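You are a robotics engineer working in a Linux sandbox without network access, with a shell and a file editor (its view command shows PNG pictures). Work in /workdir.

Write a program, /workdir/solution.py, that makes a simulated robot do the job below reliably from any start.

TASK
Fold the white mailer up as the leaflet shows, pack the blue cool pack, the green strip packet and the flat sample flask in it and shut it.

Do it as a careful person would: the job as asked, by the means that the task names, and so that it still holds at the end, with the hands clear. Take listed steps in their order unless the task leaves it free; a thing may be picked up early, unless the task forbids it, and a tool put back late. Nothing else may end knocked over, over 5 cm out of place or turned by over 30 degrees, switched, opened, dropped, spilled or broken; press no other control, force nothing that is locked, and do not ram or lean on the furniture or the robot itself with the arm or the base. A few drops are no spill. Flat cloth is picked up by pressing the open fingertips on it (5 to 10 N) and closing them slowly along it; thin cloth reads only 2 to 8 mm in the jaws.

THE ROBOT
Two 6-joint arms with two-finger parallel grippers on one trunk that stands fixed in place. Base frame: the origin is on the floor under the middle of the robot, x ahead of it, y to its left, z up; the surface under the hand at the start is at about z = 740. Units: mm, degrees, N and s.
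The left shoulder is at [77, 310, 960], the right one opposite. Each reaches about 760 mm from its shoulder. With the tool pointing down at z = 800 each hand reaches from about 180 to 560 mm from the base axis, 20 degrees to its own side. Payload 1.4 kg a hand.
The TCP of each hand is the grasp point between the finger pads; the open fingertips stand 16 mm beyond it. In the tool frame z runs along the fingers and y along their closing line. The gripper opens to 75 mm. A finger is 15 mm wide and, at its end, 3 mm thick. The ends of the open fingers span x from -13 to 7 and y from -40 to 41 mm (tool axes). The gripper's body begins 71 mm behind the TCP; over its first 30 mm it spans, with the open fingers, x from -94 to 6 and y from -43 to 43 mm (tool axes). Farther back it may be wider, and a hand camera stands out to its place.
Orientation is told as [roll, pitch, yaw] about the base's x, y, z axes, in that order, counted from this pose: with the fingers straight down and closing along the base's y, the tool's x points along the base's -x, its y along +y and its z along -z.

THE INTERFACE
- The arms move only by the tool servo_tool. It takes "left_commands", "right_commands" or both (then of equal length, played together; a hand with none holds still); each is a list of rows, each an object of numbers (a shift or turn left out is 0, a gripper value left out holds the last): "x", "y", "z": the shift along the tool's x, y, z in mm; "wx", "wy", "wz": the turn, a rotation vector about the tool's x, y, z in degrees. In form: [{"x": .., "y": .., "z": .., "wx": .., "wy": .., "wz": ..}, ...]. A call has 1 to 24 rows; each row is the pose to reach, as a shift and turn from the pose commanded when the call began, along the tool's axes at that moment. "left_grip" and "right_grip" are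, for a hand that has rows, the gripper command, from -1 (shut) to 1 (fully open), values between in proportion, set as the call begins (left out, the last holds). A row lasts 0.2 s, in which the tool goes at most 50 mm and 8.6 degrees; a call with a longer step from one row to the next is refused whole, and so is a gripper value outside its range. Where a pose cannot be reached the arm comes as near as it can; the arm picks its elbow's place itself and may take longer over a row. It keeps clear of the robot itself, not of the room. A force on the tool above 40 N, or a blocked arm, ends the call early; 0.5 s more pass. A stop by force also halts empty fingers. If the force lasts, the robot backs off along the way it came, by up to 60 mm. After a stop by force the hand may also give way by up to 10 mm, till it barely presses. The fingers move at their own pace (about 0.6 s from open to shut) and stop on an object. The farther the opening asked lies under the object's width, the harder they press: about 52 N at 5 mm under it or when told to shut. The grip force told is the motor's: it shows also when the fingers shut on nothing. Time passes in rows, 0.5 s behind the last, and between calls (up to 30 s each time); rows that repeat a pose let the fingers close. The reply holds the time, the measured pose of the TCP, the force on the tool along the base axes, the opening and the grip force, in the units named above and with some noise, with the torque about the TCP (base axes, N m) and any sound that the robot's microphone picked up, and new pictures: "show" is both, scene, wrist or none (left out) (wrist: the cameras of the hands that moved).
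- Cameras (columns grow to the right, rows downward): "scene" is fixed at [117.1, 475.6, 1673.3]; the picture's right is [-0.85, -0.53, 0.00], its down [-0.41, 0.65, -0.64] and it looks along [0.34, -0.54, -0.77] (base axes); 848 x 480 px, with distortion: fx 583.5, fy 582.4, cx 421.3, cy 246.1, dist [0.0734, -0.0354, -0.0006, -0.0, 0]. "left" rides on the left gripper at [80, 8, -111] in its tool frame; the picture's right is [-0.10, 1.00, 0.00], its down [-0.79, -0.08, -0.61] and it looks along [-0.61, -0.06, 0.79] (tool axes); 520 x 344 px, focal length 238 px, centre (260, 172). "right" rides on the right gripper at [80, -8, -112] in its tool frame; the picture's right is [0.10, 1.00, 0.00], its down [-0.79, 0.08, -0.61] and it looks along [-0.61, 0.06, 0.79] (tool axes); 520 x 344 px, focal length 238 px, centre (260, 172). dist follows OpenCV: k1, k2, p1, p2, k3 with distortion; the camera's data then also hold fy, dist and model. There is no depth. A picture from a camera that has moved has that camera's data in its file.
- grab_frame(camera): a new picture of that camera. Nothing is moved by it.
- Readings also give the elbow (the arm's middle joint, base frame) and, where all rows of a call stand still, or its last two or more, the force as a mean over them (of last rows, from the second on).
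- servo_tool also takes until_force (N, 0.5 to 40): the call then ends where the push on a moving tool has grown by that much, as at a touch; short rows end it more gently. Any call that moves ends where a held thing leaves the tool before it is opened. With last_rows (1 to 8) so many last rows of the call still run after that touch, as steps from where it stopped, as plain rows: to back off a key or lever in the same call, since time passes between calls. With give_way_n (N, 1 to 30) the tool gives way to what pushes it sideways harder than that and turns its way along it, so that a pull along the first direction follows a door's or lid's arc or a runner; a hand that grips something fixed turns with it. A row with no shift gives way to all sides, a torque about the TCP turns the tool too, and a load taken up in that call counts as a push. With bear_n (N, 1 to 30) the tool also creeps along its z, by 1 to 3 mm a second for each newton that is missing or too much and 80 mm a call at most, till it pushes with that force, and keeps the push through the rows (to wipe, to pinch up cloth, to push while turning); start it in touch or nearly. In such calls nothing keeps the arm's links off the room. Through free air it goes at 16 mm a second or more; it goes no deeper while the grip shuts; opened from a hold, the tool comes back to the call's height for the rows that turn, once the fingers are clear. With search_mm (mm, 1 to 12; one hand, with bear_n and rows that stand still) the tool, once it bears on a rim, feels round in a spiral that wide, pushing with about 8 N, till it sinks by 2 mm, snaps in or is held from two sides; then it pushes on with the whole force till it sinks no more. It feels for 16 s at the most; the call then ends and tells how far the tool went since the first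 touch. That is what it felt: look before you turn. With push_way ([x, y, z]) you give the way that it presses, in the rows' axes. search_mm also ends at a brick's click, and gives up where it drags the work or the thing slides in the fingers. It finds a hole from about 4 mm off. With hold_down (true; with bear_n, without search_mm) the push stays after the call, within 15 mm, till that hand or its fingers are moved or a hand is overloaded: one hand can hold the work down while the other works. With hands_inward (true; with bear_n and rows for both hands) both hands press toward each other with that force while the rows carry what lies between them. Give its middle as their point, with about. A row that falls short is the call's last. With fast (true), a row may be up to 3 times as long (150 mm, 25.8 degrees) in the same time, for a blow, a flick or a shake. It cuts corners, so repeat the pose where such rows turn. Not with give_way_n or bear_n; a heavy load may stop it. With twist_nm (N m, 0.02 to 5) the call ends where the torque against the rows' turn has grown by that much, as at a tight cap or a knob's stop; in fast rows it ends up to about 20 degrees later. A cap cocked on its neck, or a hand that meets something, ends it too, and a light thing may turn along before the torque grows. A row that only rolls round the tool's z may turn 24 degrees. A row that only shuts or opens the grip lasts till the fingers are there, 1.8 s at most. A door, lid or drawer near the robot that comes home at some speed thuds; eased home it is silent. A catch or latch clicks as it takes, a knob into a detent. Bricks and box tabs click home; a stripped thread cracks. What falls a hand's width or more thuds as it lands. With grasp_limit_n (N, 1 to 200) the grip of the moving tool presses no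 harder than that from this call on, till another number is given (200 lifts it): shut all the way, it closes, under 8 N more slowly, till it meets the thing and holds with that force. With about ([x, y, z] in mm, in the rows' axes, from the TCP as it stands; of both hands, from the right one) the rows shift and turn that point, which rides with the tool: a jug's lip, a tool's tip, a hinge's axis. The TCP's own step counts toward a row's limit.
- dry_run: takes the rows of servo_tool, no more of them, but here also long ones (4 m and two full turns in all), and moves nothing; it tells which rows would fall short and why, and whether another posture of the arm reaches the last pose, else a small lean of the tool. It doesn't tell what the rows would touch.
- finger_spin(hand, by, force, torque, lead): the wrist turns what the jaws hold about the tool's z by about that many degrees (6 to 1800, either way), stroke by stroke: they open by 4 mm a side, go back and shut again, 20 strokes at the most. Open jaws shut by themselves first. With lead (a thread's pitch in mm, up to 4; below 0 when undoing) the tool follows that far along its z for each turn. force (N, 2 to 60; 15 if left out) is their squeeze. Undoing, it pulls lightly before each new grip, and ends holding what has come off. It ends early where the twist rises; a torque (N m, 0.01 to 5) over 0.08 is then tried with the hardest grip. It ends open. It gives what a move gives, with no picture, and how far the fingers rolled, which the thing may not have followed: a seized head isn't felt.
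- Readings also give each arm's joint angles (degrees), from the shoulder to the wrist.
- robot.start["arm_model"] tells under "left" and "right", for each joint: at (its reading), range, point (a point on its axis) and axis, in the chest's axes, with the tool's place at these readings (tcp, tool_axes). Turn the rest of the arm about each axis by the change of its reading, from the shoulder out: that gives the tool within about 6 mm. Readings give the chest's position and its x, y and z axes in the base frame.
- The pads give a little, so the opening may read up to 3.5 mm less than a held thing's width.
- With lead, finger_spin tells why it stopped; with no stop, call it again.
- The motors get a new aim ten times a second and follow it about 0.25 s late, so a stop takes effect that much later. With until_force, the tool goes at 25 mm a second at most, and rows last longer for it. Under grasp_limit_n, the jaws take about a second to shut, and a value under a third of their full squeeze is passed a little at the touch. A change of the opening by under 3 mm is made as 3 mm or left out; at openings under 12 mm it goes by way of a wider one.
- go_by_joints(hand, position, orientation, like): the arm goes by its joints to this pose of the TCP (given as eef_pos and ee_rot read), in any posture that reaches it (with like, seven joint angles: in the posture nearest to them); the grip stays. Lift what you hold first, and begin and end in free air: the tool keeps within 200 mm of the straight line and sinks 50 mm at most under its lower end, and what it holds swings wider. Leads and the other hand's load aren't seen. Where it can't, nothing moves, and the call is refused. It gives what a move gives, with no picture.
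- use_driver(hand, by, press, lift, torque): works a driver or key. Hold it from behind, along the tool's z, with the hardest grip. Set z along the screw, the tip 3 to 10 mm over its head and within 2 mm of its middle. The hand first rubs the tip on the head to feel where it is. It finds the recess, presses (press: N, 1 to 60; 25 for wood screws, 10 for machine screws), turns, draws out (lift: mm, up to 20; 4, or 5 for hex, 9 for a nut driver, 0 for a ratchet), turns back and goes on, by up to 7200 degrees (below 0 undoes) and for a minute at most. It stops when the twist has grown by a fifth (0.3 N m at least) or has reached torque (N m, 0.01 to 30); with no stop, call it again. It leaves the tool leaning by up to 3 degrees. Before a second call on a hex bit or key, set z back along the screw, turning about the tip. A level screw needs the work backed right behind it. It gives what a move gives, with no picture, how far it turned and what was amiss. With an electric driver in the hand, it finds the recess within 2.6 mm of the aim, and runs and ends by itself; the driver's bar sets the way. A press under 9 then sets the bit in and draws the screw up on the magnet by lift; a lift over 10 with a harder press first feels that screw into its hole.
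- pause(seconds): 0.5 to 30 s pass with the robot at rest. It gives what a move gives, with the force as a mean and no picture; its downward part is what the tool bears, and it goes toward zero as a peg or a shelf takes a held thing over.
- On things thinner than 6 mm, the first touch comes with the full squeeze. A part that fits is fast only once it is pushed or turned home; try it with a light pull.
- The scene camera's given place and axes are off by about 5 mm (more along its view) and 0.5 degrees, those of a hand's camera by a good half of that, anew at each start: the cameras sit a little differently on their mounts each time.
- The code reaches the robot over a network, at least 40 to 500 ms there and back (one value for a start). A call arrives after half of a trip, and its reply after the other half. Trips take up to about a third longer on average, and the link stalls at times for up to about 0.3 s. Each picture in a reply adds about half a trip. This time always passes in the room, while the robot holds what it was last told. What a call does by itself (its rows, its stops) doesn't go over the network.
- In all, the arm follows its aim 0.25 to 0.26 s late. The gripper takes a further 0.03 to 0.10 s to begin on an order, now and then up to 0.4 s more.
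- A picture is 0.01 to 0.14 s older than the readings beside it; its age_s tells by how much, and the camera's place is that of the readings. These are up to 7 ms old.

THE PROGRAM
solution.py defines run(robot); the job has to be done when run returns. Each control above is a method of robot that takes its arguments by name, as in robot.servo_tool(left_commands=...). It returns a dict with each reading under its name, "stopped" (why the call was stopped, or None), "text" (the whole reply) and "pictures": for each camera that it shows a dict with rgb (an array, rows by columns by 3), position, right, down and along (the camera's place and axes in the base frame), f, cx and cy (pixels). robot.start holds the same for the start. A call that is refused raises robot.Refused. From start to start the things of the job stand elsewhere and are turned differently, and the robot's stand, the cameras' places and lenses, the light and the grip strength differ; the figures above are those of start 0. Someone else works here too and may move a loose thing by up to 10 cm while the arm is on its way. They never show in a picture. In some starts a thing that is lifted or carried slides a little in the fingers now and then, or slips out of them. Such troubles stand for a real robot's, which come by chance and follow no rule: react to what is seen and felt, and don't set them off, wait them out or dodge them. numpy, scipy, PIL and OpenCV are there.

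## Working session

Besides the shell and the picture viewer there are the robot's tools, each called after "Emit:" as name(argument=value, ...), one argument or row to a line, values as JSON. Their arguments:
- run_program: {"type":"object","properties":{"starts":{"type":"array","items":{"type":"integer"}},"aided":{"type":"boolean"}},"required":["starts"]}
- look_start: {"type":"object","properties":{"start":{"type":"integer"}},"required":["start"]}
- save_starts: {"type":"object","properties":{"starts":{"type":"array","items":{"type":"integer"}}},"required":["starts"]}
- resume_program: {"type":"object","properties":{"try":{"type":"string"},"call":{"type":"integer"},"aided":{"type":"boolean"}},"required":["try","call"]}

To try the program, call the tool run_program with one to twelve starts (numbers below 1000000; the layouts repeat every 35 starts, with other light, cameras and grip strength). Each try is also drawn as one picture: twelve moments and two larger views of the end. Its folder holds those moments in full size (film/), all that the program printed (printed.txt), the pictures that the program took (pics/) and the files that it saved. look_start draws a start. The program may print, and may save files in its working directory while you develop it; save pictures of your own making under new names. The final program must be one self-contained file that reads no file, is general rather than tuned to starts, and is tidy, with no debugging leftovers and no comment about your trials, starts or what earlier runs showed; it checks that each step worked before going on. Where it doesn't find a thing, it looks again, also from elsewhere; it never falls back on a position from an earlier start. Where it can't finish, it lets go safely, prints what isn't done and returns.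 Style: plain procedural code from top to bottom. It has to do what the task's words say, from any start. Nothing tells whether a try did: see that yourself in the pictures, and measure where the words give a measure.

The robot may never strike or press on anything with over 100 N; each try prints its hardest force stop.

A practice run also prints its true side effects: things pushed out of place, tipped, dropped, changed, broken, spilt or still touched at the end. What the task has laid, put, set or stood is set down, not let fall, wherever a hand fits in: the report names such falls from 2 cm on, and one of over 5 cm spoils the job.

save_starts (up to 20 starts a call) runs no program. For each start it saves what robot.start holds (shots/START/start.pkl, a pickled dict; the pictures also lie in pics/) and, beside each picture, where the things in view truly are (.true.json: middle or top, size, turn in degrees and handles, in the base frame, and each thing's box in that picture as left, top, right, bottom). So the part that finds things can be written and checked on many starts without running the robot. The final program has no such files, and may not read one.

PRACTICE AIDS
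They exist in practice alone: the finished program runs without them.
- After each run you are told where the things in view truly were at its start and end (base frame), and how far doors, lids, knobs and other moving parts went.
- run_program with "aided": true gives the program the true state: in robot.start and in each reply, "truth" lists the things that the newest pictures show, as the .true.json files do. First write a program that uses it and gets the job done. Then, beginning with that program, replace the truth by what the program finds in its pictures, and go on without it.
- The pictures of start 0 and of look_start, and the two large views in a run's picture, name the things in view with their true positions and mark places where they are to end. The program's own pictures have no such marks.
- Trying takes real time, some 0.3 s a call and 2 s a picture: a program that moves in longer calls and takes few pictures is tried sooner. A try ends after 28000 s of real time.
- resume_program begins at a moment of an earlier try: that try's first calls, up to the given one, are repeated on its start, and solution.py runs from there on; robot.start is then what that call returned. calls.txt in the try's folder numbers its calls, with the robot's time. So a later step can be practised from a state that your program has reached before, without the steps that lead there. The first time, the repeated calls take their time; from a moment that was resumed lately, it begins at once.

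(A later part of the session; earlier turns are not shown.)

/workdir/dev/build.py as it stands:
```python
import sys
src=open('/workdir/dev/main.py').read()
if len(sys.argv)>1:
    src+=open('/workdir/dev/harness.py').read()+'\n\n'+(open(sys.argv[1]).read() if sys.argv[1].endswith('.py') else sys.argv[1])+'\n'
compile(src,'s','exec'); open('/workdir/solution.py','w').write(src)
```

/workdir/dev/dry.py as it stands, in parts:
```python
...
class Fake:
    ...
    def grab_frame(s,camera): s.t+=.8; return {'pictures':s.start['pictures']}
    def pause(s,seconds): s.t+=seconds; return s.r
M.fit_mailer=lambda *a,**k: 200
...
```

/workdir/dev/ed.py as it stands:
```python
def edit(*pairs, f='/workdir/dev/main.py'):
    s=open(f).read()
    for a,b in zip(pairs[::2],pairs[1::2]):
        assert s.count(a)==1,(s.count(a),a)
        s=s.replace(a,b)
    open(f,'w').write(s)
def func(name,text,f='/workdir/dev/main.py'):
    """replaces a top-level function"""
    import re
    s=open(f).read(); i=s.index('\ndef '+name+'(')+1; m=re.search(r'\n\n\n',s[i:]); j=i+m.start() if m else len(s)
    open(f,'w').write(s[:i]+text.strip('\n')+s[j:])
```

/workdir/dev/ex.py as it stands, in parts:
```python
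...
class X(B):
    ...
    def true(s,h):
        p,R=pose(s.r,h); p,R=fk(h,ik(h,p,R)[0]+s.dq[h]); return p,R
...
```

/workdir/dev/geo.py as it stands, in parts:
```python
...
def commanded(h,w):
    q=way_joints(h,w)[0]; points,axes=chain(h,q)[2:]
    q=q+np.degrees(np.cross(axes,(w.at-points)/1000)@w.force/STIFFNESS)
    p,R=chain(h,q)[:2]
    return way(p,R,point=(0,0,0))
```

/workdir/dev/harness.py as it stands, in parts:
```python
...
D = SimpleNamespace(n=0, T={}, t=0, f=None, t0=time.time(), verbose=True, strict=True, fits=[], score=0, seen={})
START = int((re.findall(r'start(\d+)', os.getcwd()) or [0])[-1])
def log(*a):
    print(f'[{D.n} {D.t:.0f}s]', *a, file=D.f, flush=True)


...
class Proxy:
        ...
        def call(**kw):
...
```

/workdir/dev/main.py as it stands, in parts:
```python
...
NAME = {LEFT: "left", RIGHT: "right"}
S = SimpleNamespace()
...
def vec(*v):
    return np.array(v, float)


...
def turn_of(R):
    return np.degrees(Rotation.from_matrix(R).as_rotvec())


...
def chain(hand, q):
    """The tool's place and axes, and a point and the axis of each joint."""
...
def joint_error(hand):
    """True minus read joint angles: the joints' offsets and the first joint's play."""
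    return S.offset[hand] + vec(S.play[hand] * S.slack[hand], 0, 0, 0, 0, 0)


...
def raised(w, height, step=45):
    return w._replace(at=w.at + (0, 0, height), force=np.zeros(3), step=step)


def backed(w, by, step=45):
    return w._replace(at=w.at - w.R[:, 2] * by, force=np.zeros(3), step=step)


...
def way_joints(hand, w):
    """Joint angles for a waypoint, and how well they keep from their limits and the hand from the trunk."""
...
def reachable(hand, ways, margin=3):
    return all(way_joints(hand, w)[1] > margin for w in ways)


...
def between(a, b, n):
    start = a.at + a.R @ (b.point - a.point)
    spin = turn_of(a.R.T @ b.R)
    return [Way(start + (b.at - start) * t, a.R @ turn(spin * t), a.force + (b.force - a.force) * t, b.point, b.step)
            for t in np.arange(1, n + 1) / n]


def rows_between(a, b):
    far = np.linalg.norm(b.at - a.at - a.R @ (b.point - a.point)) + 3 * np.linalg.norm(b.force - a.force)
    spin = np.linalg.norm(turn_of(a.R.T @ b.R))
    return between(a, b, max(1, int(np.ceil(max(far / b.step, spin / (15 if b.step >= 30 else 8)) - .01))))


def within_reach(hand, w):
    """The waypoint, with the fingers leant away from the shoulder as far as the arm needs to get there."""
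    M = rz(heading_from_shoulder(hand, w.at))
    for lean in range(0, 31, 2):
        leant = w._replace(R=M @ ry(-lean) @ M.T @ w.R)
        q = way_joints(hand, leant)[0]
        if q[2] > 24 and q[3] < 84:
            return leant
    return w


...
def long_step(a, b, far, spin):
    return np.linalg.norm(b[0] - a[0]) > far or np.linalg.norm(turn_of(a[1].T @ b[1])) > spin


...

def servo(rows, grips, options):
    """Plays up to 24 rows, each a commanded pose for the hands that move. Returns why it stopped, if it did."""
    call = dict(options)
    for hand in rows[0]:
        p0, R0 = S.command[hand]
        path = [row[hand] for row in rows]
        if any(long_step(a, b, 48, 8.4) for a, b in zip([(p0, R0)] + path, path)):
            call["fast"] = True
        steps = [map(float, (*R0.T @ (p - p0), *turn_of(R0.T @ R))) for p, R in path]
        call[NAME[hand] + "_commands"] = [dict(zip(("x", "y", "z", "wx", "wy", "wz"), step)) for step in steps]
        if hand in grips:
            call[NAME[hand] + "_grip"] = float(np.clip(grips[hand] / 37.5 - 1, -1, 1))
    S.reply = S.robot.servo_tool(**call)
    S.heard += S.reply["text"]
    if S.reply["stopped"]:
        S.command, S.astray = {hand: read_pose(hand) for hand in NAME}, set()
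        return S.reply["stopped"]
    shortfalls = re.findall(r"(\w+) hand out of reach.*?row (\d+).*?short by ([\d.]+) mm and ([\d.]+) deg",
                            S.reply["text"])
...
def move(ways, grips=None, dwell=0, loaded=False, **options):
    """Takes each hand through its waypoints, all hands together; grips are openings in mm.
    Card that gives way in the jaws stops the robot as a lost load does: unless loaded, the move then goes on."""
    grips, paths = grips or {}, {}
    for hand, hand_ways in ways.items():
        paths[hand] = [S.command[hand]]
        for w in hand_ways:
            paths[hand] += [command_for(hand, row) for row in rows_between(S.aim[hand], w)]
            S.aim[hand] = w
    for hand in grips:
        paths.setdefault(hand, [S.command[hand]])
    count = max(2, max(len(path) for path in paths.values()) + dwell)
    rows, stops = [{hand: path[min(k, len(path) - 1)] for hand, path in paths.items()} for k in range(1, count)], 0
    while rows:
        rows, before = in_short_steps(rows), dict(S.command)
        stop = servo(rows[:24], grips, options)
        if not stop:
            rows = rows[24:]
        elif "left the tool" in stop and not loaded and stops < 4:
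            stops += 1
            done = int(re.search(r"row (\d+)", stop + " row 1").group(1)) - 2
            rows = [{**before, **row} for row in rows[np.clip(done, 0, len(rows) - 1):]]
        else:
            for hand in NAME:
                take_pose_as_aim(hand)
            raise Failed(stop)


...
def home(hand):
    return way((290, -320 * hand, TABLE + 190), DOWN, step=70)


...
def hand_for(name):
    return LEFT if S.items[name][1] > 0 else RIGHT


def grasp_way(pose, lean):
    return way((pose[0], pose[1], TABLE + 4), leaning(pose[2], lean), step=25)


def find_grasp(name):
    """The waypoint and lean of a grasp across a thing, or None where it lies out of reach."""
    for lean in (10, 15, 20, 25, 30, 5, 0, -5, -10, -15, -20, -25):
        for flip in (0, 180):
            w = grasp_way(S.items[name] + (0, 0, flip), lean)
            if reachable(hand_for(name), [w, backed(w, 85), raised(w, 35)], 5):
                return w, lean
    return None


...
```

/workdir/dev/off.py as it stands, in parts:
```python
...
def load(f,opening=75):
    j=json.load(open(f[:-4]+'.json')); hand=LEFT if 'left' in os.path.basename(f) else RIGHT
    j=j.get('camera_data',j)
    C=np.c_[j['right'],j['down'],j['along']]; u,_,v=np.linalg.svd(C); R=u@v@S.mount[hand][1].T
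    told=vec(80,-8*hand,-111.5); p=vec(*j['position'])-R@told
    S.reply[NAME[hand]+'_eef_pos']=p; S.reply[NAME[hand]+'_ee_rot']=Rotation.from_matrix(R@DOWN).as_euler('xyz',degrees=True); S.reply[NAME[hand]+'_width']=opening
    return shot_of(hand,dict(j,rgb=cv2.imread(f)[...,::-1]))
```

```bash
cd /workdir/dev; cat > e14.py <<'E'
from ed import *
edit('''def within_reach(hand, w):''','''def rows_to(hand, w):
    """The rows from a hand's aim to a waypoint; a wide roll goes the way round that the wrist allows."""
    start = S.aim[hand]
    halfway, R = between(start, w, 2)[0], chain(hand, (way_joints(hand, start)[0] + way_joints(hand, w)[0]) / 2)[1]
    if np.linalg.norm(turn_of(R.T @ halfway.R)) < 120:
        return rows_between(start, w)
    return rows_between(start, halfway._replace(R=R)) + rows_between(halfway._replace(R=R), w)


def within_reach(hand, w):''')
edit('''for row in rows_between(S.aim[hand], w)]''','''for row in rows_to(hand, w)]''')
edit('''def servo(rows, grips, options):''','''def commands(hand, poses):
    """A hand's poses as the robot takes them: shifts and turns from the pose that is now commanded."""
    p0, R0 = S.command[hand]
    steps = [map(float, (*R0.T @ (p - p0), *turn_of(R0.T @ R))) for p, R in poses]
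    return {NAME[hand] + "_commands": [dict(zip(("x", "y", "z", "wx", "wy", "wz"), step)) for step in steps]}


def clears_trunk(hand, ways):
    """Asks the robot whether a hand could go through these waypoints, even if they lay a little nearer."""
    poses = [chain(hand, way_joints(hand, w._replace(at=w.at - (8, 0, 0)))[0] - joint_error(hand))[:2] for w in ways]
    return "robot's body" not in S.robot.dry_run(**commands(hand, poses))["text"]


def servo(rows, grips, options):''')
edit('''        p0, R0 = S.command[hand]
        path = [row[hand] for row in rows]
        if any(long_step(a, b, 48, 8.4) for a, b in zip([(p0, R0)] + path, path)):
            call["fast"] = True
        steps = [map(float, (*R0.T @ (p - p0), *turn_of(R0.T @ R))) for p, R in path]
        call[NAME[hand] + "_commands"] = [dict(zip(("x", "y", "z", "wx", "wy", "wz"), step)) for step in steps]
''','''        path = [row[hand] for row in rows]
        if any(long_step(a, b, 48, 8.4) for a, b in zip([S.command[hand]] + path, path)):
            call["fast"] = True
        call.update(commands(hand, path))
''')
edit('''    for lean in (10, 15, 20, 25, 30, 5, 0, -5, -10, -15, -20, -25):
        for flip in (0, 180):
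            w = grasp_way(S.items[name] + (0, 0, flip), lean)
            if reachable(hand_for(name), [w, backed(w, 85), raised(w, 35)], 5):
                return w, lean
''','''    hand = hand_for(name)
    for lean in (10, 15, 20, 25, 30, 5, 0, -5, -10, -15, -20, -25):
        for flip in (0, 180):
            w = grasp_way(S.items[name] + (0, 0, flip), lean)
            ways = [backed(w, 85), backed(w, 55), backed(w, 30), w, raised(w, 35)]
            if reachable(hand, ways, 5) and clears_trunk(hand, [home(hand), *ways]):
                return w, lean
''')
E
python e14.py; sed -i 's/    def pause(s,seconds)/    def dry_run(s,**k): return {"text":""}\n    def pause(s,seconds)/' dry.py
cat > /tmp/it.py <<'E'
import json,glob
for n in range(35):
    T={}
    for c in ('scene','left','right'):
        j=json.load(open(f'/workdir/shots/{n}/pics/000_{c}.true.json'))
        for t in (j if isinstance(j,list) else j.get('things',j)): T.setdefault(t['name'],t)
    print(n,*[ (k.split()[-1],[int(v) for v in T[k]['centre'][:2]],int(T[k]['yaw'])) for k in ('white mailer','blue cool pack','green strip packet','flat sample flask') if k in T])
E
python /tmp/it.py
```

```text
0 ('mailer', [420, -94], -112) ('pack', [429, 237], 178) ('packet', [625, 145], 70) ('flask', [694, -312], -169)
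1 ('mailer', [395, 110], -55) ('pack', [709, 254], -98) ('packet', [406, 349], -130) ('flask', [489, -204], 113)
2 ('mailer', [455, 37], 80) ('pack', [306, 298], -115) ('packet', [602, 346], -111) ('flask', [416, -283], -128)
3 ('mailer', [294, 7], -129) ('pack', [237, 263], 132) ('packet', [366, 312], 23) ('flask', [329, -313], -64)
4 ('mailer', [394, 80], -132) ('pack', [296, 416], -9) ('packet', [520, 350], -56) ('flask', [484, -298], 97)
5 ('mailer', [320, -156], -80) ('pack', [537, 252], 121) ('packet', [326, 151], -141) ('flask', [329, -542], -136)
6 ('mailer', [469, -62], -73) ('pack', [675, 328], 172) ('packet', [532, 204], -81) ('flask', [645, -347], -29)
7 ('mailer', [515, -50], 97) ('pack', [448, 238], 82) ('packet', [761, 259], -21) ('flask', [605, -370], -60)
8 ('mailer', [343, 58], -116) ('pack', [480, 454], -20) ('packet', [303, 295], -115) ('flask', [331, -315], -95)
9 ('mailer', [402, 105], -114) ('pack', [536, 377], -99) ('packet', [647, 204], -1) ('flask', [475, -175], -46)
10 ('mailer', [430, -51], -118) ('pack', [491, 363], 0) ('packet', [652, 174], -30) ('flask', [389, -328], -170)
11 ('mailer', [504, -131], -35) ('pack', [454, 190], 109) ('packet', [575, 226], 23) ('flask', [396, -358], -68)
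12 ('mailer', [353, -3], -74) ('pack', [326, 355], -172) ('packet', [515, 226], -27) ('flask', [291, -236], -113)
13 ('mailer', [416, 67], -119) ('pack', [559, 408], 104) ('packet', [389, 290], -141) ('flask', [624, -252], -162)
14 ('mailer', [438, 51], -99) ('pack', [451, 452], 69) ('packet', [591, 350], 177) ('flask', [603, -181], -144)
15 ('mailer', [356, 65], -171) ('pack', [279, 321], -135) ('packet', [458, 334], 86) ('flask', [443, -327], -47)
16 ('mailer', [430, 62], -73) ('pack', [516, 318], 86) ('packet', [663, 276], -154) ('flask', [430, -237], 130)
17 ('mailer', [425, 38], -82) ('pack', [463, 330], -112) ('packet', [657, 262], -84) ('flask', [520, -272], -148)
18 ('mailer', [434, 48], -110) ('pack', [429, 306], -122) ('packet', [690, 268], -68) ('flask', [636, -213], -96)
19 ('mailer', [521, 0], 52) ('pack', [504, 442], -2) ('packet', [706, 363], -98) ('flask', [468, -361], -88)
20 ('mailer', [500, -54], 174) ('pack', [402, 226], 175) ('packet', [549, 171], -155) ('flask', [662, -361], -101)
21 ('mailer', [365, -31], -84) ('pack', [347, 325], 82) ('packet', [449, 249], -41) ('flask', [422, -344], -16)
22 ('mailer', [511, 34], 151) ('pack', [467, 399], 70) ('packet', [549, 344], -100) ('flask', [399, -317], -169)
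23 ('mailer', [534, 11], 61) ('pack', [399, 300], 146) ('packet', [539, 259], -172) ('flask', [454, -451], -26)
24 ('mailer', [311, 34], -89) ('pack', [307, 365], 22) ('packet', [428, 276], 46) ('flask', [335, -309], 4)
25 ('mailer', [423, -61], 6) ('pack', [232, 287], -71) ('packet', [375, 379], -163) ('flask', [476, -264], 25)
26 ('mailer', [311, -5], 144) ('pack', [285, 477], 79) ('packet', [481, 416], -172) ('flask', [396, -304], -10)
27 ('mailer', [361, 37], -91) ('pack', [421, 439], 39) ('packet', [592, 240], -155) ('flask', [461, -242], 96)
28 ('mailer', [405, 18], -80) ('pack', [535, 317], 147) ('packet', [355, 341], 129) ('flask', [568, -223], -14)
29 ('mailer', [412, 99], -87) ('pack', [550, 395], -17) ('packet', [656, 317], -178) ('flask', [646, -191], 110)
30 ('mailer', [442, -31], -125) ('pack', [461, 384], 123) ('packet', [673, 236], -112) ('flask', [520, -358], -56)
31 ('mailer', [361, -77], -91) ('pack', [489, 157], 132) ('packet', [405, 282], 7) ('flask', [468, -433], 13)
32 ('mailer', [366, -64], -49) ('pack', [511, 259], 53) ('packet', [377, 331], 178) ('flask', [344, -275], -24)
33 ('mailer', [326, 113], -108) ('pack', [261, 358], 136) ('packet', [494, 306], 57) ('flask', [412, -165], 56)
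34 ('mailer', [377, -13], -107) ('pack', [367, 416], 72) ('packet', [558, 314], 95) ('flask', [503, -287], 120)
```

```bash
cd /workdir/dev; cat > xg.py <<'E'
LAST=4
_run=run
def run(robot):
    _run(robot)
    if START!=103: return
    D.verbose=False
    move({h:[home(h)] for h in NAME},dwell=1)
    for x in (195,215,240):
        for y in (20,150,230,300,370,460):
            out=[]
            for yaw in (-75,-45,-15,15,45,75):
                S.items['cool pack']=vec(x,y,yaw); n=D.n
                g=find_grasp('cool pack')
                out.append(f'{g[1] if g else "--":>4}/{D.n-n}')
            log('GRID',x,y,*out)
E
python build.py "LAST=99"; python dry.py 27 230 720 | tail -8;  python dry.py 33 170 720 | tail -8; python build.py xg.py
```

```text
27 sim time 588 calls 410 
33 sim time 589 calls 410 
```

Emit:
run_program(
  starts=[103,60,73],
  aided=true,
)

```text
start 103: the program ran to its end; ended at 149 s after 197 calls; force stops 0; side effects: none; picture: runs/075_start103/film.png
truly, at the start (base frame, mm): white mailer middle [326.0, 113.0, 741.0], turned -108.0 degrees; blue cool pack middle [261.0, 358.0, 748.0], turned 136.0 degrees; white mailer inside top [330.0, 111.0, 743.0], turned -108.0 degrees; green strip packet middle [494.0, 306.0, 748.0], turned 57.0 degrees; flat sample flask middle [412.0, -165.0, 750.0], turned 56.0 degrees; white mailer right outer wall middle [285.0, -11.0, 741.0], turned to -0.0 degrees (shut 90.0, open 0.0); white mailer right wall top middle [274.0, -44.0, 741.0], turned to 0.0 degrees (shut 90.0, open 0.0); white mailer right inner wall middle [263.0, -76.0, 741.0], turned to 0.0 degrees (shut 90.0, open 0.0); white mailer right front ear middle [209.0, 26.0, 741.0], turned to -0.0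 degrees (shut 90.0, open 0.0); white mailer right back ear middle [368.0, -26.0, 741.0], turned to 0.0 degrees (shut 90.0, open 0.0); white mailer front wall middle [245.0, 139.0, 741.0], turned to 0.0 degrees (shut 90.0, open 0.0); white mailer left front ear middle [283.0, 252.0, 741.0], turned to -0.0 degrees (shut 90.0, open 0.0); white mailer back wall middle [407.0, 86.0, 741.0], turned to -0.0 degrees (shut 90.0, open 0.0); white mailer right lid wing middle [452.0, -45.0, 741.0], turned to 0.0 degrees (shut 90.0, open 0.0); white mailer left wall top middle [377.0, 269.0, 741.0], turned to 0.0 degrees (shut 90.0, open 0.0); white mailer left outer wall middle [366.0, 236.0, 741.0], turned to -0.0 degrees (shut 90.0, open 0.0)
truly, at the end (base frame, mm): white mailer middle [326.0, 113.0, 741.0], turned -108.0 degrees; blue cool pack middle [416.0, 450.0, 748.0], turned -178.0 degrees; white mailer inside top [330.0, 111.0, 743.0], turned -108.0 degrees; green strip packet middle [527.0, 409.0, 748.0], turned 0.0 degrees; flat sample flask middle [429.0, -411.0, 750.0], turned -2.0 degrees; white mailer left front ear middle [283.0, 252.0, 741.0], turned to -0.0 degrees (shut 90.0, open 0.0); white mailer left wall top middle [377.0, 269.0, 741.0], turned to 0.0 degrees (shut 90.0, open 0.0); white mailer left inner wall middle [388.0, 302.0, 741.0], turned to 0.0 degrees (shut 90.0, open 0.0); white mailer left outer wall middle [366.0, 236.0, 741.0], turned to -0.0 degrees (shut 90.0, open 0.0); white mailer front wall middle [245.0, 139.0, 741.0], turned to 0.0 degrees (shut 90.0, open 0.0); white mailer left back ear middle [443.0, 199.0, 741.0], turned to 0.0 degrees (shut 90.0, open 0.0); white mailer right inner wall middle [263.0, -76.0, 741.0], turned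 to 0.0 degrees (shut 90.0, open 0.0); white mailer back wall middle [407.0, 86.0, 741.0], turned to -0.0 degrees (shut 90.0, open 0.0); white mailer right wall top middle [274.0, -44.0, 741.0], turned to 0.0 degrees (shut 90.0, open 0.0); white mailer left lid wing middle [521.0, 164.0, 741.0], turned to 0.0 degrees (shut 90.0, open 0.0); white mailer right front ear middle [209.0, 26.0, 741.0], turned to -0.0 degrees (shut 90.0, open 0.0)
truly, parts that move: white mailer right outer wall turns from 90 (shut) to 0 (open) degrees: -0 at the start, -0 to -0 on the way, -0 at the end; white mailer right wall top turns from 90 (shut) to 0 (open) degrees: 0 at the start, 0 to 0 on the way, 0 at the end; white mailer right inner wall turns from 90 (shut) to 0 (open) degrees: 0 at the start, 0 to 0 on the way, 0 at the end; white mailer right front ear turns from 90 (shut) to 0 (open) degrees: -0 at the start, -0 to -0 on the way, -0 at the end; white mailer right back ear turns from 90 (shut) to 0 (open) degrees: 0 at the start, 0 to 0 on the way, 0 at the end; white mailer front wall turns from 90 (shut) to 0 (open) degrees: 0 at the start, 0 to 0 on the way, 0 at the end; white mailer left front ear turns from 90 (shut) to 0 (open) degrees: -0 at the start, -0 to -0 on the way, -0 at the end; white mailer back wall turns from 90 (shut) to 0 (open) degrees: -0 at the start, -0 to -0 on the way, -0 at the end

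start 60: the program ran to its end; ended at 70 s after 74 calls; force stops 0; side effects: none; picture: runs/075_start60/film.png
truly, at the start (base frame, mm): white mailer middle [423.0, -61.0, 741.0], turned 6.0 degrees; blue cool pack middle [232.0, 287.0, 748.0], turned -71.0 degrees; white mailer inside top [423.0, -57.0, 743.0], turned 6.0 degrees; green strip packet middle [375.0, 379.0, 748.0], turned -163.0 degrees; flat sample flask middle [476.0, -264.0, 750.0], turned 25.0 degrees; white mailer tuck flap middle [398.0, 188.0, 741.0], turned to -0.0 degrees (shut 90.0, open 0.0); white mailer lid middle [406.0, 108.0, 741.0], turned to -0.0 degrees (shut 90.0, open 0.0); white mailer left lid wing middle [296.0, 97.0, 741.0], turned to 0.0 degrees (shut 90.0, open 0.0); white mailer left wall top middle [259.0, -78.0, 741.0], turned to 0.0 degrees (shut 90.0, open 0.0); white mailer left outer wall middle [294.0, -74.0, 741.0], turned to -0.0 degrees (shut 90.0, open 0.0); white mailer left inner wall middle [225.0, -81.0, 741.0], turned to 0.0 degrees (shut 90.0, open 0.0); white mailer left back ear middle [296.0, 11.0, 741.0], turned to 0.0 degrees (shut 90.0, open 0.0); white mailer back wall middle [414.0, 24.0, 741.0], turned to -0.0 degrees (shut 90.0, open 0.0); white mailer right lid wing middle [516.0, 119.0, 741.0], turned to 0.0 degrees (shut 90.0, open 0.0); white mailer left front ear middle [313.0, -157.0, 741.0], turned to -0.0 degrees (shut 90.0, open 0.0); white mailer right back ear middle [533.0, 35.0, 741.0], turned to 0.0 degrees (shut 90.0, open 0.0)
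truly, at the end (base frame, mm): white mailer middle [423.0, -61.0, 741.0], turned 6.0 degrees; blue cool pack middle [342.0, 494.0, 748.0], turned -1.0 degrees; white mailer inside top [423.0, -57.0, 743.0], turned 6.0 degrees; green strip packet middle [430.0, 403.0, 748.0], turned 179.0 degrees; flat sample flask middle [419.0, -422.0, 750.0], turned 0.0 degrees; white mailer tuck flap middle [398.0, 188.0, 741.0], turned to -0.0 degrees (shut 90.0, open 0.0); white mailer left front ear middle [313.0, -157.0, 741.0], turned to -0.0 degrees (shut 90.0, open 0.0); white mailer left lid wing middle [296.0, 97.0, 741.0], turned to 0.0 degrees (shut 90.0, open 0.0); white mailer lid middle [406.0, 108.0, 741.0], turned to -0.0 degrees (shut 90.0, open 0.0); white mailer front wall middle [432.0, -146.0, 741.0], turned to 0.0 degrees (shut 90.0, open 0.0); white mailer left wall top middle [259.0, -78.0, 741.0], turned to 0.0 degrees (shut 90.0, open 0.0); white mailer left inner wall middle [225.0, -81.0, 741.0], turned to 0.0 degrees (shut 90.0, open 0.0); white mailer left outer wall middle [294.0, -74.0, 741.0], turned to -0.0 degrees (shut 90.0, open 0.0); white mailer right lid wing middle [516.0, 119.0, 741.0], turned to 0.0 degrees (shut 90.0, open 0.0); white mailer left back ear middle [296.0, 11.0, 741.0], turned to 0.0 degrees (shut 90.0, open 0.0); white mailer back wall middle [414.0, 24.0, 741.0], turned to -0.0 degrees (shut 90.0, open 0.0)
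truly, parts that move: white mailer tuck flap turns from 90 (shut) to 0 (open) degrees: -0 at the start, -0 to -0 on the way, -0 at the end; white mailer lid turns from 90 (shut) to 0 (open) degrees: -0 at the start, -0 to -0 on the way, -0 at the end; white mailer left lid wing turns from 90 (shut) to 0 (open) degrees: 0 at the start, 0 to 0 on the way, 0 at the end; white mailer left wall top turns from 90 (shut) to 0 (open) degrees: 0 at the start, 0 to 0 on the way, 0 at the end; white mailer left outer wall turns from 90 (shut) to 0 (open) degrees: -0 at the start, -0 to -0 on the way, -0 at the end; white mailer left inner wall turns from 90 (shut) to 0 (open) degrees: 0 at the start, 0 to 0 on the way, 0 at the end; white mailer left back ear turns from 90 (shut) to 0 (open) degrees: 0 at the start, 0 to 0 on the way, 0 at the end; white mailer back wall turns from 90 (shut) to 0 (open) degrees: -0 at the start, -0 to -0 on the way, -0 at the end

start 73: the program ran to its end; ended at 85 s after 71 calls; force stops 0; side effects: none; picture: runs/075_start73/film.png
truly, at the start (base frame, mm): white mailer middle [294.0, 7.0, 741.0], turned -129.0 degrees; blue cool pack middle [237.0, 263.0, 748.0], turned 132.0 degrees; white mailer inside top [297.0, 4.0, 743.0], turned -129.0 degrees; green strip packet middle [366.0, 312.0, 748.0], turned 23.0 degrees; flat sample flask middle [329.0, -313.0, 750.0], turned -64.0 degrees; white mailer right outer wall middle [212.0, -94.0, 741.0], turned to -0.0 degrees (shut 90.0, open 0.0); white mailer right back ear middle [284.0, -138.0, 741.0], turned to 0.0 degrees (shut 90.0, open 0.0); white mailer back wall middle [360.0, -47.0, 741.0], turned to -0.0 degrees (shut 90.0, open 0.0); white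 mailer left front ear middle [303.0, 152.0, 741.0], turned to -0.0 degrees (shut 90.0, open 0.0); white mailer right wall top middle [190.0, -121.0, 741.0], turned to 0.0 degrees (shut 90.0, open 0.0); white mailer right front ear middle [153.0, -32.0, 741.0], turned to -0.0 degrees (shut 90.0, open 0.0); white mailer front wall middle [227.0, 61.0, 741.0], turned to 0.0 degrees (shut 90.0, open 0.0); white mailer right inner wall middle [168.0, -148.0, 741.0], turned to 0.0 degrees (shut 90.0, open 0.0); white mailer left outer wall middle [376.0, 108.0, 741.0], turned to -0.0 degrees (shut 90.0, open 0.0); white mailer left wall top middle [398.0, 135.0, 741.0], turned to 0.0 degrees (shut 90.0, open 0.0); white mailer right lid wing middle [356.0, -186.0, 741.0], turned to 0.0 degrees (shut 90.0, open 0.0)
truly, at the end (base frame, mm): white mailer middle [294.0, 7.0, 741.0], turned -129.0 degrees; blue cool pack middle [433.0, 419.0, 748.0], turned -178.0 degrees; white mailer inside top [297.0, 4.0, 743.0], turned -129.0 degrees; green strip packet middle [550.0, 413.0, 748.0], turned 2.0 degrees; flat sample flask middle [442.0, -405.0, 750.0], turned 1.0 degrees; white mailer right lid wing middle [356.0, -186.0, 741.0], turned to 0.0 degrees (shut 90.0, open 0.0); white mailer left front ear middle [303.0, 152.0, 741.0], turned to -0.0 degrees (shut 90.0, open 0.0); white mailer right back ear middle [284.0, -138.0, 741.0], turned to 0.0 degrees (shut 90.0, open 0.0); white mailer left inner wall middle [419.0, 161.0, 741.0], turned to 0.0 degrees (shut 90.0, open 0.0); white mailer left wall top middle [398.0, 135.0, 741.0], turned to 0.0 degrees (shut 90.0, open 0.0); white mailer right inner wall middle [168.0, -148.0, 741.0], turned to 0.0 degrees (shut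 90.0, open 0.0); white mailer right wall top middle [190.0, -121.0, 741.0], turned to 0.0 degrees (shut 90.0, open 0.0); white mailer left outer wall middle [376.0, 108.0, 741.0], turned to -0.0 degrees (shut 90.0, open 0.0); white mailer right outer wall middle [212.0, -94.0, 741.0], turned to -0.0 degrees (shut 90.0, open 0.0); white mailer tuck flap middle [487.0, -151.0, 741.0], turned to -0.0 degrees (shut 90.0, open 0.0); white mailer lid middle [425.0, -100.0, 741.0], turned to -0.0 degrees (shut 90.0, open 0.0)
truly, parts that move: white mailer right outer wall turns from 90 (shut) to 0 (open) degrees: -0 at the start, -0 to -0 on the way, -0 at the end; white mailer right back ear turns from 90 (shut) to 0 (open) degrees: 0 at the start, 0 to 0 on the way, 0 at the end; white mailer back wall turns from 90 (shut) to 0 (open) degrees: -0 at the start, -0 to -0 on the way, -0 at the end; white mailer left front ear turns from 90 (shut) to 0 (open) degrees: -0 at the start, -0 to -0 on the way, -0 at the end; white mailer right wall top turns from 90 (shut) to 0 (open) degrees: 0 at the start, 0 to 0 on the way, 0 at the end; white mailer right front ear turns from 90 (shut) to 0 (open) degrees: -0 at the start, -0 to -0 on the way, -0 at the end; white mailer front wall turns from 90 (shut) to 0 (open) degrees: 0 at the start, 0 to 0 on the way, 0 at the end; white mailer right inner wall turns from 90 (shut) to 0 (open) degrees: 0 at the start, 0 to 0 on the way, 0 at the end
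```

```bash
cd /workdir/dev; grep -h "GRID\|FAILED\|STEP\|short" ../runs/075_start*/log.txt | cut -c1-250
```

```text
[31 40s] STEP 0 find the mailer ok real 40s box 326 113 -108  edge 175 back [940 925 815 645 640 630 630 625 615]
[39 49s] STEP 1 find the things to pack ok real 49s box 326 113 -108 
[52 66s] STEP 2 lay the cool pack aside ok real 65s box 326 113 -108 
[62 81s] STEP 3 lay the strip packet aside ok real 80s box 326 113 -108 
[72 96s] STEP 4 lay the flask aside ok real 96s box 326 113 -108 
[78 98s] GRID 195 20   --/0   --/1  -15/1  -15/1   --/2   --/0
[84 98s] GRID 195 150   --/0   --/2  -15/1  -15/1   --/2   --/0
[90 98s] GRID 195 230   --/0   --/2  -15/1  -15/1   --/2   --/0
[96 98s] GRID 195 300   --/0   --/2  -15/1  -15/1   --/2   --/0
[102 98s] GRID 195 370   --/0   --/2  -15/1  -15/1   --/2   --/0
[107 98s] GRID 195 460   --/0   --/2  -15/1  -15/1  -20/1   --/0
[113 98s] GRID 215 20   --/2  -15/1  -15/1  -15/1  -15/1   --/0
[123 98s] GRID 215 150   --/3  -15/1  -15/1  -15/1  -15/1  -25/3
[133 98s] GRID 215 230   --/3  -15/1  -15/1  -15/1  -15/1  -25/3
[143 98s] GRID 215 300   --/3  -15/1  -15/1  -15/1  -15/1  -25/3
[153 98s] GRID 215 370   --/3  -15/1  -15/1  -15/1  -15/1  -25/3
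[161 98s] GRID 215 460   --/3  -15/1  -15/1  -15/1  -15/1  -15/1
[167 98s] GRID 240 20   10/1  -10/1  -10/1  -10/1   30/1   10/1
[173 98s] GRID 240 150   10/1  -10/1  -10/1  -10/1  -10/1   10/1
[179 98s] GRID 240 230   10/1  -10/1  -10/1  -10/1  -10/1   10/1
[185 98s] GRID 240 300   10/1  -10/1  -10/1  -10/1  -10/1   10/1
[191 98s] GRID 240 370   10/1  -10/1  -10/1  -10/1  -10/1   10/1
[197 98s] GRID 240 460   10/1  -10/1  -10/1  -10/1  -10/1   10/1
[31 29s] STEP 0 find the mailer ok real 32s box 423 -61 6  edge 170 back [865 720 700 685 665 650 635 850 900]
[39 34s] STEP 1 find the things to pack ok real 38s box 423 -61 6 
[54 48s] STEP 2 lay the cool pack aside ok real 53s box 423 -61 6 
[64 59s] STEP 3 lay the strip packet aside ok real 65s box 423 -61 6 
[74 70s] STEP 4 lay the flask aside ok real 77s box 423 -61 6 
[31 34s] STEP 0 find the mailer ok real 36s box 294 7 -129  edge 165 back [845 620 585 605 630 655 675 840 885]
[41 43s] STEP 1 find the things to pack ok real 44s box 294 7 -129 
[51 57s] STEP 2 lay the cool pack aside ok real 60s box 294 7 -129 
[61 71s] STEP 3 lay the strip packet aside ok real 74s box 294 7 -129 
[71 84s] STEP 4 lay the flask aside ok real 88s box 294 7 -129 
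```

```bash
cd /workdir/dev; python build.py; cp main.py main_076.py; awk 'length>120' ../solution.py | wc -l
```

```text
0
```

Emit:
run_program(
  starts=[138,141,146,148,149,151,152,153,156,158,161,162],
)

```text
start 138: the program ran to its end; ended at 720 s after 460 calls; force stops 0; side effects: none; picture: runs/076_start138/film.png
truly, at the start (base frame, mm): white mailer middle [326.0, 113.0, 741.0], turned -108.0 degrees; blue cool pack middle [261.0, 358.0, 748.0], turned 136.0 degrees; white mailer inside top [330.0, 111.0, 743.0], turned -108.0 degrees; green strip packet middle [494.0, 306.0, 748.0], turned 57.0 degrees; flat sample flask middle [412.0, -165.0, 750.0], turned 56.0 degrees; white mailer right outer wall middle [285.0, -11.0, 741.0], turned to -0.0 degrees (shut 90.0, open 0.0); white mailer left front ear middle [283.0, 252.0, 741.0], turned to -0.0 degrees (shut 90.0, open 0.0); white mailer right wall top middle [274.0, -44.0, 741.0], turned to 0.0 degrees (shut 90.0, open 0.0); white mailer right front ear middle [209.0, 26.0, 741.0], turned to -0.0 degrees (shut 90.0, open 0.0); white mailer right inner wall middle [263.0, -76.0, 741.0], turned to 0.0 degrees (shut 90.0, open 0.0); white mailer left outer wall middle [366.0, 236.0, 741.0], turned to -0.0 degrees (shut 90.0, open 0.0); white mailer left wall top middle [377.0, 269.0, 741.0], turned to 0.0 degrees (shut 90.0, open 0.0); white mailer right back ear middle [368.0, -26.0, 741.0], turned to 0.0 degrees (shut 90.0, open 0.0); white mailer left inner wall middle [388.0, 302.0, 741.0], turned to 0.0 degrees (shut 90.0, open 0.0); white mailer front wall middle [245.0, 139.0, 741.0], turned to 0.0 degrees (shut 90.0, open 0.0); white mailer back wall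 middle [407.0, 86.0, 741.0], turned to -0.0 degrees (shut 90.0, open 0.0)
truly, at the end (base frame, mm): white mailer left wall top middle [386.0, 100.0, 805.0], turned to 83.5 degrees (shut 90.0, open 0.0); white mailer right wall top middle [385.0, -90.0, 805.0], turned to 81.8 degrees (shut 90.0, open 0.0); white mailer left lid wing middle [387.0, 90.0, 779.0], turned to 95.4 degrees (shut 90.0, open 0.0); white mailer left outer wall middle [386.0, 104.0, 773.0], turned to 89.6 degrees (shut 90.0, open 0.0); white mailer left inner wall middle [386.0, 97.0, 774.0], turned to 95.8 degrees (shut 90.0, open 0.0); white mailer right lid wing middle [386.0, -79.0, 779.0], turned to 96.5 degrees (shut 90.0, open 0.0); white mailer right outer wall middle [385.0, -93.0, 773.0], turned to 89.6 degrees (shut 90.0, open 0.0); white mailer right inner wall middle [385.0, -86.0, 775.0], turned to 97.5 degrees (shut 90.0, open 0.0); white mailer lid middle [386.0, 5.0, 802.0], turned to 91.5 degrees (shut 90.0, open 0.0); white mailer front wall middle [331.0, 5.0, 773.0], turned to 89.3 degrees (shut 90.0, open 0.0); white mailer tuck flap middle [334.0, 5.0, 772.0], turned to 88.1 degrees (shut 90.0, open 0.0); white mailer back wall middle [439.0, 5.0, 773.0], turned to 91.0 degrees (shut 90.0, open 0.0); leaflet middle [708.0, 129.0, 873.0], turned -86.0 degrees
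truly, parts that move: white mailer right outer wall turns from 90 (shut) to 0 (open) degrees: -0 at the start, -0 to 90.5 on the way, 89.6 at the end; white mailer left front ear turns from 90 (shut) to 0 (open) degrees: -0 at the start, -22 to 172 on the way, 89.5 at the end; white mailer right wall top turns from 90 (shut) to 0 (open) degrees: 0 at the start, -0.1 to 98.3 on the way, 81.8 at the end; white mailer right front ear turns from 90 (shut) to 0 (open) degrees: -0 at the start, -22 to 172 on the way, 89.5 at the end; white mailer right inner wall turns from 90 (shut) to 0 (open) degrees: 0 at the start, 0 to 108.8 on the way, 97.5 at the end; white mailer left outer wall turns from 90 (shut) to 0 (open) degrees: -0 at the start, -0 to 91.1 on the way, 89.6 at the end; white mailer left wall top turns from 90 (shut) to 0 (open) degrees: 0 at the start, -0.1 to 97.4 on the way, 83.5 at the end; white mailer right back ear turns from 90 (shut) to 0 (open) degrees: 0 at the start, -1 to 171.6 on the way, 89.5 at the end
Could not lay the flask aside: stopped in row 8 (right hand): the held thing left the tool; the commanded pose is now the measured one
The mailer is folded, packed and shut.

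start 141: the program ran to its end; ended at 684 s after 416 calls; force stops 0; side effects: none; picture: runs/076_start141/film.png
truly, at the start (base frame, mm): white mailer middle [395.0, 110.0, 741.0], turned -55.0 degrees; blue cool pack middle [709.0, 254.0, 748.0], turned -98.0 degrees; white mailer inside top [399.0, 112.0, 743.0], turned -55.0 degrees; green strip packet middle [406.0, 349.0, 748.0], turned -130.0 degrees; flat sample flask middle [489.0, -204.0, 750.0], turned 113.0 degrees; white mailer front wall middle [325.0, 62.0, 741.0], turned to 0.0 degrees (shut 90.0, open 0.0); white mailer right front ear middle [394.0, -35.0, 741.0], turned to -0.0 degrees (shut 90.0, open 0.0); white mailer left wall top middle [302.0, 246.0, 741.0], turned to 0.0 degrees (shut 90.0, open 0.0); white mailer left outer wall middle [321.0, 217.0, 741.0], turned to -0.0 degrees (shut 90.0, open 0.0); white mailer left inner wall middle [282.0, 274.0, 741.0], turned to 0.0 degrees (shut 90.0, open 0.0); white mailer left back ear middle [397.0, 256.0, 741.0], turned to 0.0 degrees (shut 90.0, open 0.0); white mailer left front ear middle [259.0, 160.0, 741.0], turned to -0.0 degrees (shut 90.0, open 0.0); white mailer right outer wall middle [469.0, 3.0, 741.0], turned to -0.0 degrees (shut 90.0, open 0.0); white mailer left lid wing middle [472.0, 297.0, 741.0], turned to 0.0 degrees (shut 90.0, open 0.0); white mailer right wall top middle [489.0, -25.0, 741.0], turned to 0.0 degrees (shut 90.0, open 0.0); white mailer back wall middle [466.0, 159.0, 741.0], turned to -0.0 degrees (shut 90.0, open 0.0)
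truly, at the end (base frame, mm): white mailer left wall top middle [386.0, 96.0, 805.0], turned to 85.2 degrees (shut 90.0, open 0.0); white mailer right wall top middle [392.0, -94.0, 805.0], turned to 85.1 degrees (shut 90.0, open 0.0); white mailer left lid wing middle [387.0, 86.0, 779.0], turned to 95.3 degrees (shut 90.0, open 0.0); white mailer right lid wing middle [392.0, -84.0, 779.0], turned to 95.5 degrees (shut 90.0, open 0.0); white mailer right outer wall middle [392.0, -98.0, 773.0], turned to 89.6 degrees (shut 90.0, open 0.0); white mailer left outer wall middle [386.0, 99.0, 773.0], turned to 89.6 degrees (shut 90.0, open 0.0); white mailer right inner wall middle [392.0, -91.0, 774.0], turned to 94.2 degrees (shut 90.0, open 0.0); white mailer left inner wall middle [386.0, 92.0, 774.0], turned to 94.2 degrees (shut 90.0, open 0.0); white mailer lid middle [389.0, 1.0, 802.0], turned to 91.3 degrees (shut 90.0, open 0.0); white mailer front wall middle [334.0, -1.0, 773.0], turned to 89.2 degrees (shut 90.0, open 0.0); white mailer tuck flap middle [337.0, -1.0, 772.0], turned to 88.2 degrees (shut 90.0, open 0.0); white mailer back wall middle [442.0, 2.0, 773.0], turned to 91.2 degrees (shut 90.0, open 0.0)
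truly, parts that move: white mailer front wall turns from 90 (shut) to 0 (open) degrees: 0 at the start, 0 to 145.9 on the way, 89.2 at the end; white mailer right front ear turns from 90 (shut) to 0 (open) degrees: -0 at the start, -21.8 to 172 on the way, 89.5 at the end; white mailer left wall top turns from 90 (shut) to 0 (open) degrees: 0 at the start, 0 to 97.5 on the way, 85.2 at the end; white mailer left outer wall turns from 90 (shut) to 0 (open) degrees: -0 at the start, -0 to 91.2 on the way, 89.6 at the end; white mailer left inner wall turns from 90 (shut) to 0 (open) degrees: 0 at the start, 0 to 111.1 on the way, 94.2 at the end; white mailer left back ear turns from 90 (shut) to 0 (open) degrees: 0 at the start, -11.6 to 169.1 on the way, 89.5 at the end; white mailer left front ear turns from 90 (shut) to 0 (open) degrees: -0 at the start, -21.8 to 172 on the way, 89.5 at the end; white mailer right outer wall turns from 90 (shut) to 0 (open) degrees: -0 at the start, -0.1 to 90.4 on the way, 89.6 at the end
The mailer is folded, packed and shut.

start 146: the program ran to its end; ended at 616 s after 406 calls; force stops 0; side effects: none; picture: runs/076_start146/film.png
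truly, at the start (base frame, mm): white mailer middle [469.0, -62.0, 741.0], turned -73.0 degrees; blue cool pack middle [675.0, 328.0, 748.0], turned 172.0 degrees; white mailer inside top [473.0, -61.0, 743.0], turned -73.0 degrees; green strip packet middle [532.0, 204.0, 748.0], turned -81.0 degrees; flat sample flask middle [645.0, -347.0, 750.0], turned -29.0 degrees; white mailer front wall middle [388.0, -87.0, 741.0], turned to 0.0 degrees (shut 90.0, open 0.0); white mailer right front ear middle [424.0, -200.0, 741.0], turned to -0.0 degrees (shut 90.0, open 0.0); white mailer left front ear middle [354.0, 27.0, 741.0], turned to -0.0 degrees (shut 90.0, open 0.0); white mailer right outer wall middle [508.0, -186.0, 741.0], turned to -0.0 degrees (shut 90.0, open 0.0); white mailer left outer wall middle [431.0, 62.0, 741.0], turned to -0.0 degrees (shut 90.0, open 0.0); white mailer right wall top middle [518.0, -220.0, 741.0], turned to 0.0 degrees (shut 90.0, open 0.0); white mailer left wall top middle [420.0, 95.0, 741.0], turned to 0.0 degrees (shut 90.0, open 0.0); white mailer back wall middle [551.0, -37.0, 741.0], turned to -0.0 degrees (shut 90.0, open 0.0); white mailer right inner wall middle [528.0, -252.0, 741.0], turned to 0.0 degrees (shut 90.0, open 0.0); white mailer left inner wall middle [410.0, 128.0, 741.0], turned to 0.0 degrees (shut 90.0, open 0.0); white mailer right back ear middle [585.0, -151.0, 741.0], turned to 0.0 degrees (shut 90.0, open 0.0)
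truly, at the end (base frame, mm): white mailer left wall top middle [394.0, 111.0, 805.0], turned to 84.2 degrees (shut 90.0, open 0.0); white mailer right wall top middle [407.0, -79.0, 805.0], turned to 84.7 degrees (shut 90.0, open 0.0); white mailer left lid wing middle [396.0, 101.0, 779.0], turned to 95.2 degrees (shut 90.0, open 0.0); white mailer left outer wall middle [394.0, 114.0, 773.0], turned to 89.6 degrees (shut 90.0, open 0.0); white mailer left inner wall middle [394.0, 107.0, 774.0], turned to 95.1 degrees (shut 90.0, open 0.0); white mailer right lid wing middle [407.0, -69.0, 779.0], turned to 94.5 degrees (shut 90.0, open 0.0); white mailer right outer wall middle [407.0, -83.0, 773.0], turned to 89.6 degrees (shut 90.0, open 0.0); white mailer right inner wall middle [407.0, -75.0, 774.0], turned to 94.6 degrees (shut 90.0, open 0.0); white mailer lid middle [401.0, 16.0, 802.0], turned to 91.3 degrees (shut 90.0, open 0.0); white mailer front wall middle [346.0, 12.0, 773.0], turned to 89.2 degrees (shut 90.0, open 0.0); white mailer tuck flap middle [349.0, 12.0, 772.0], turned to 88.2 degrees (shut 90.0, open 0.0); white mailer back wall middle [454.0, 19.0, 773.0], turned to 91.2 degrees (shut 90.0, open 0.0)
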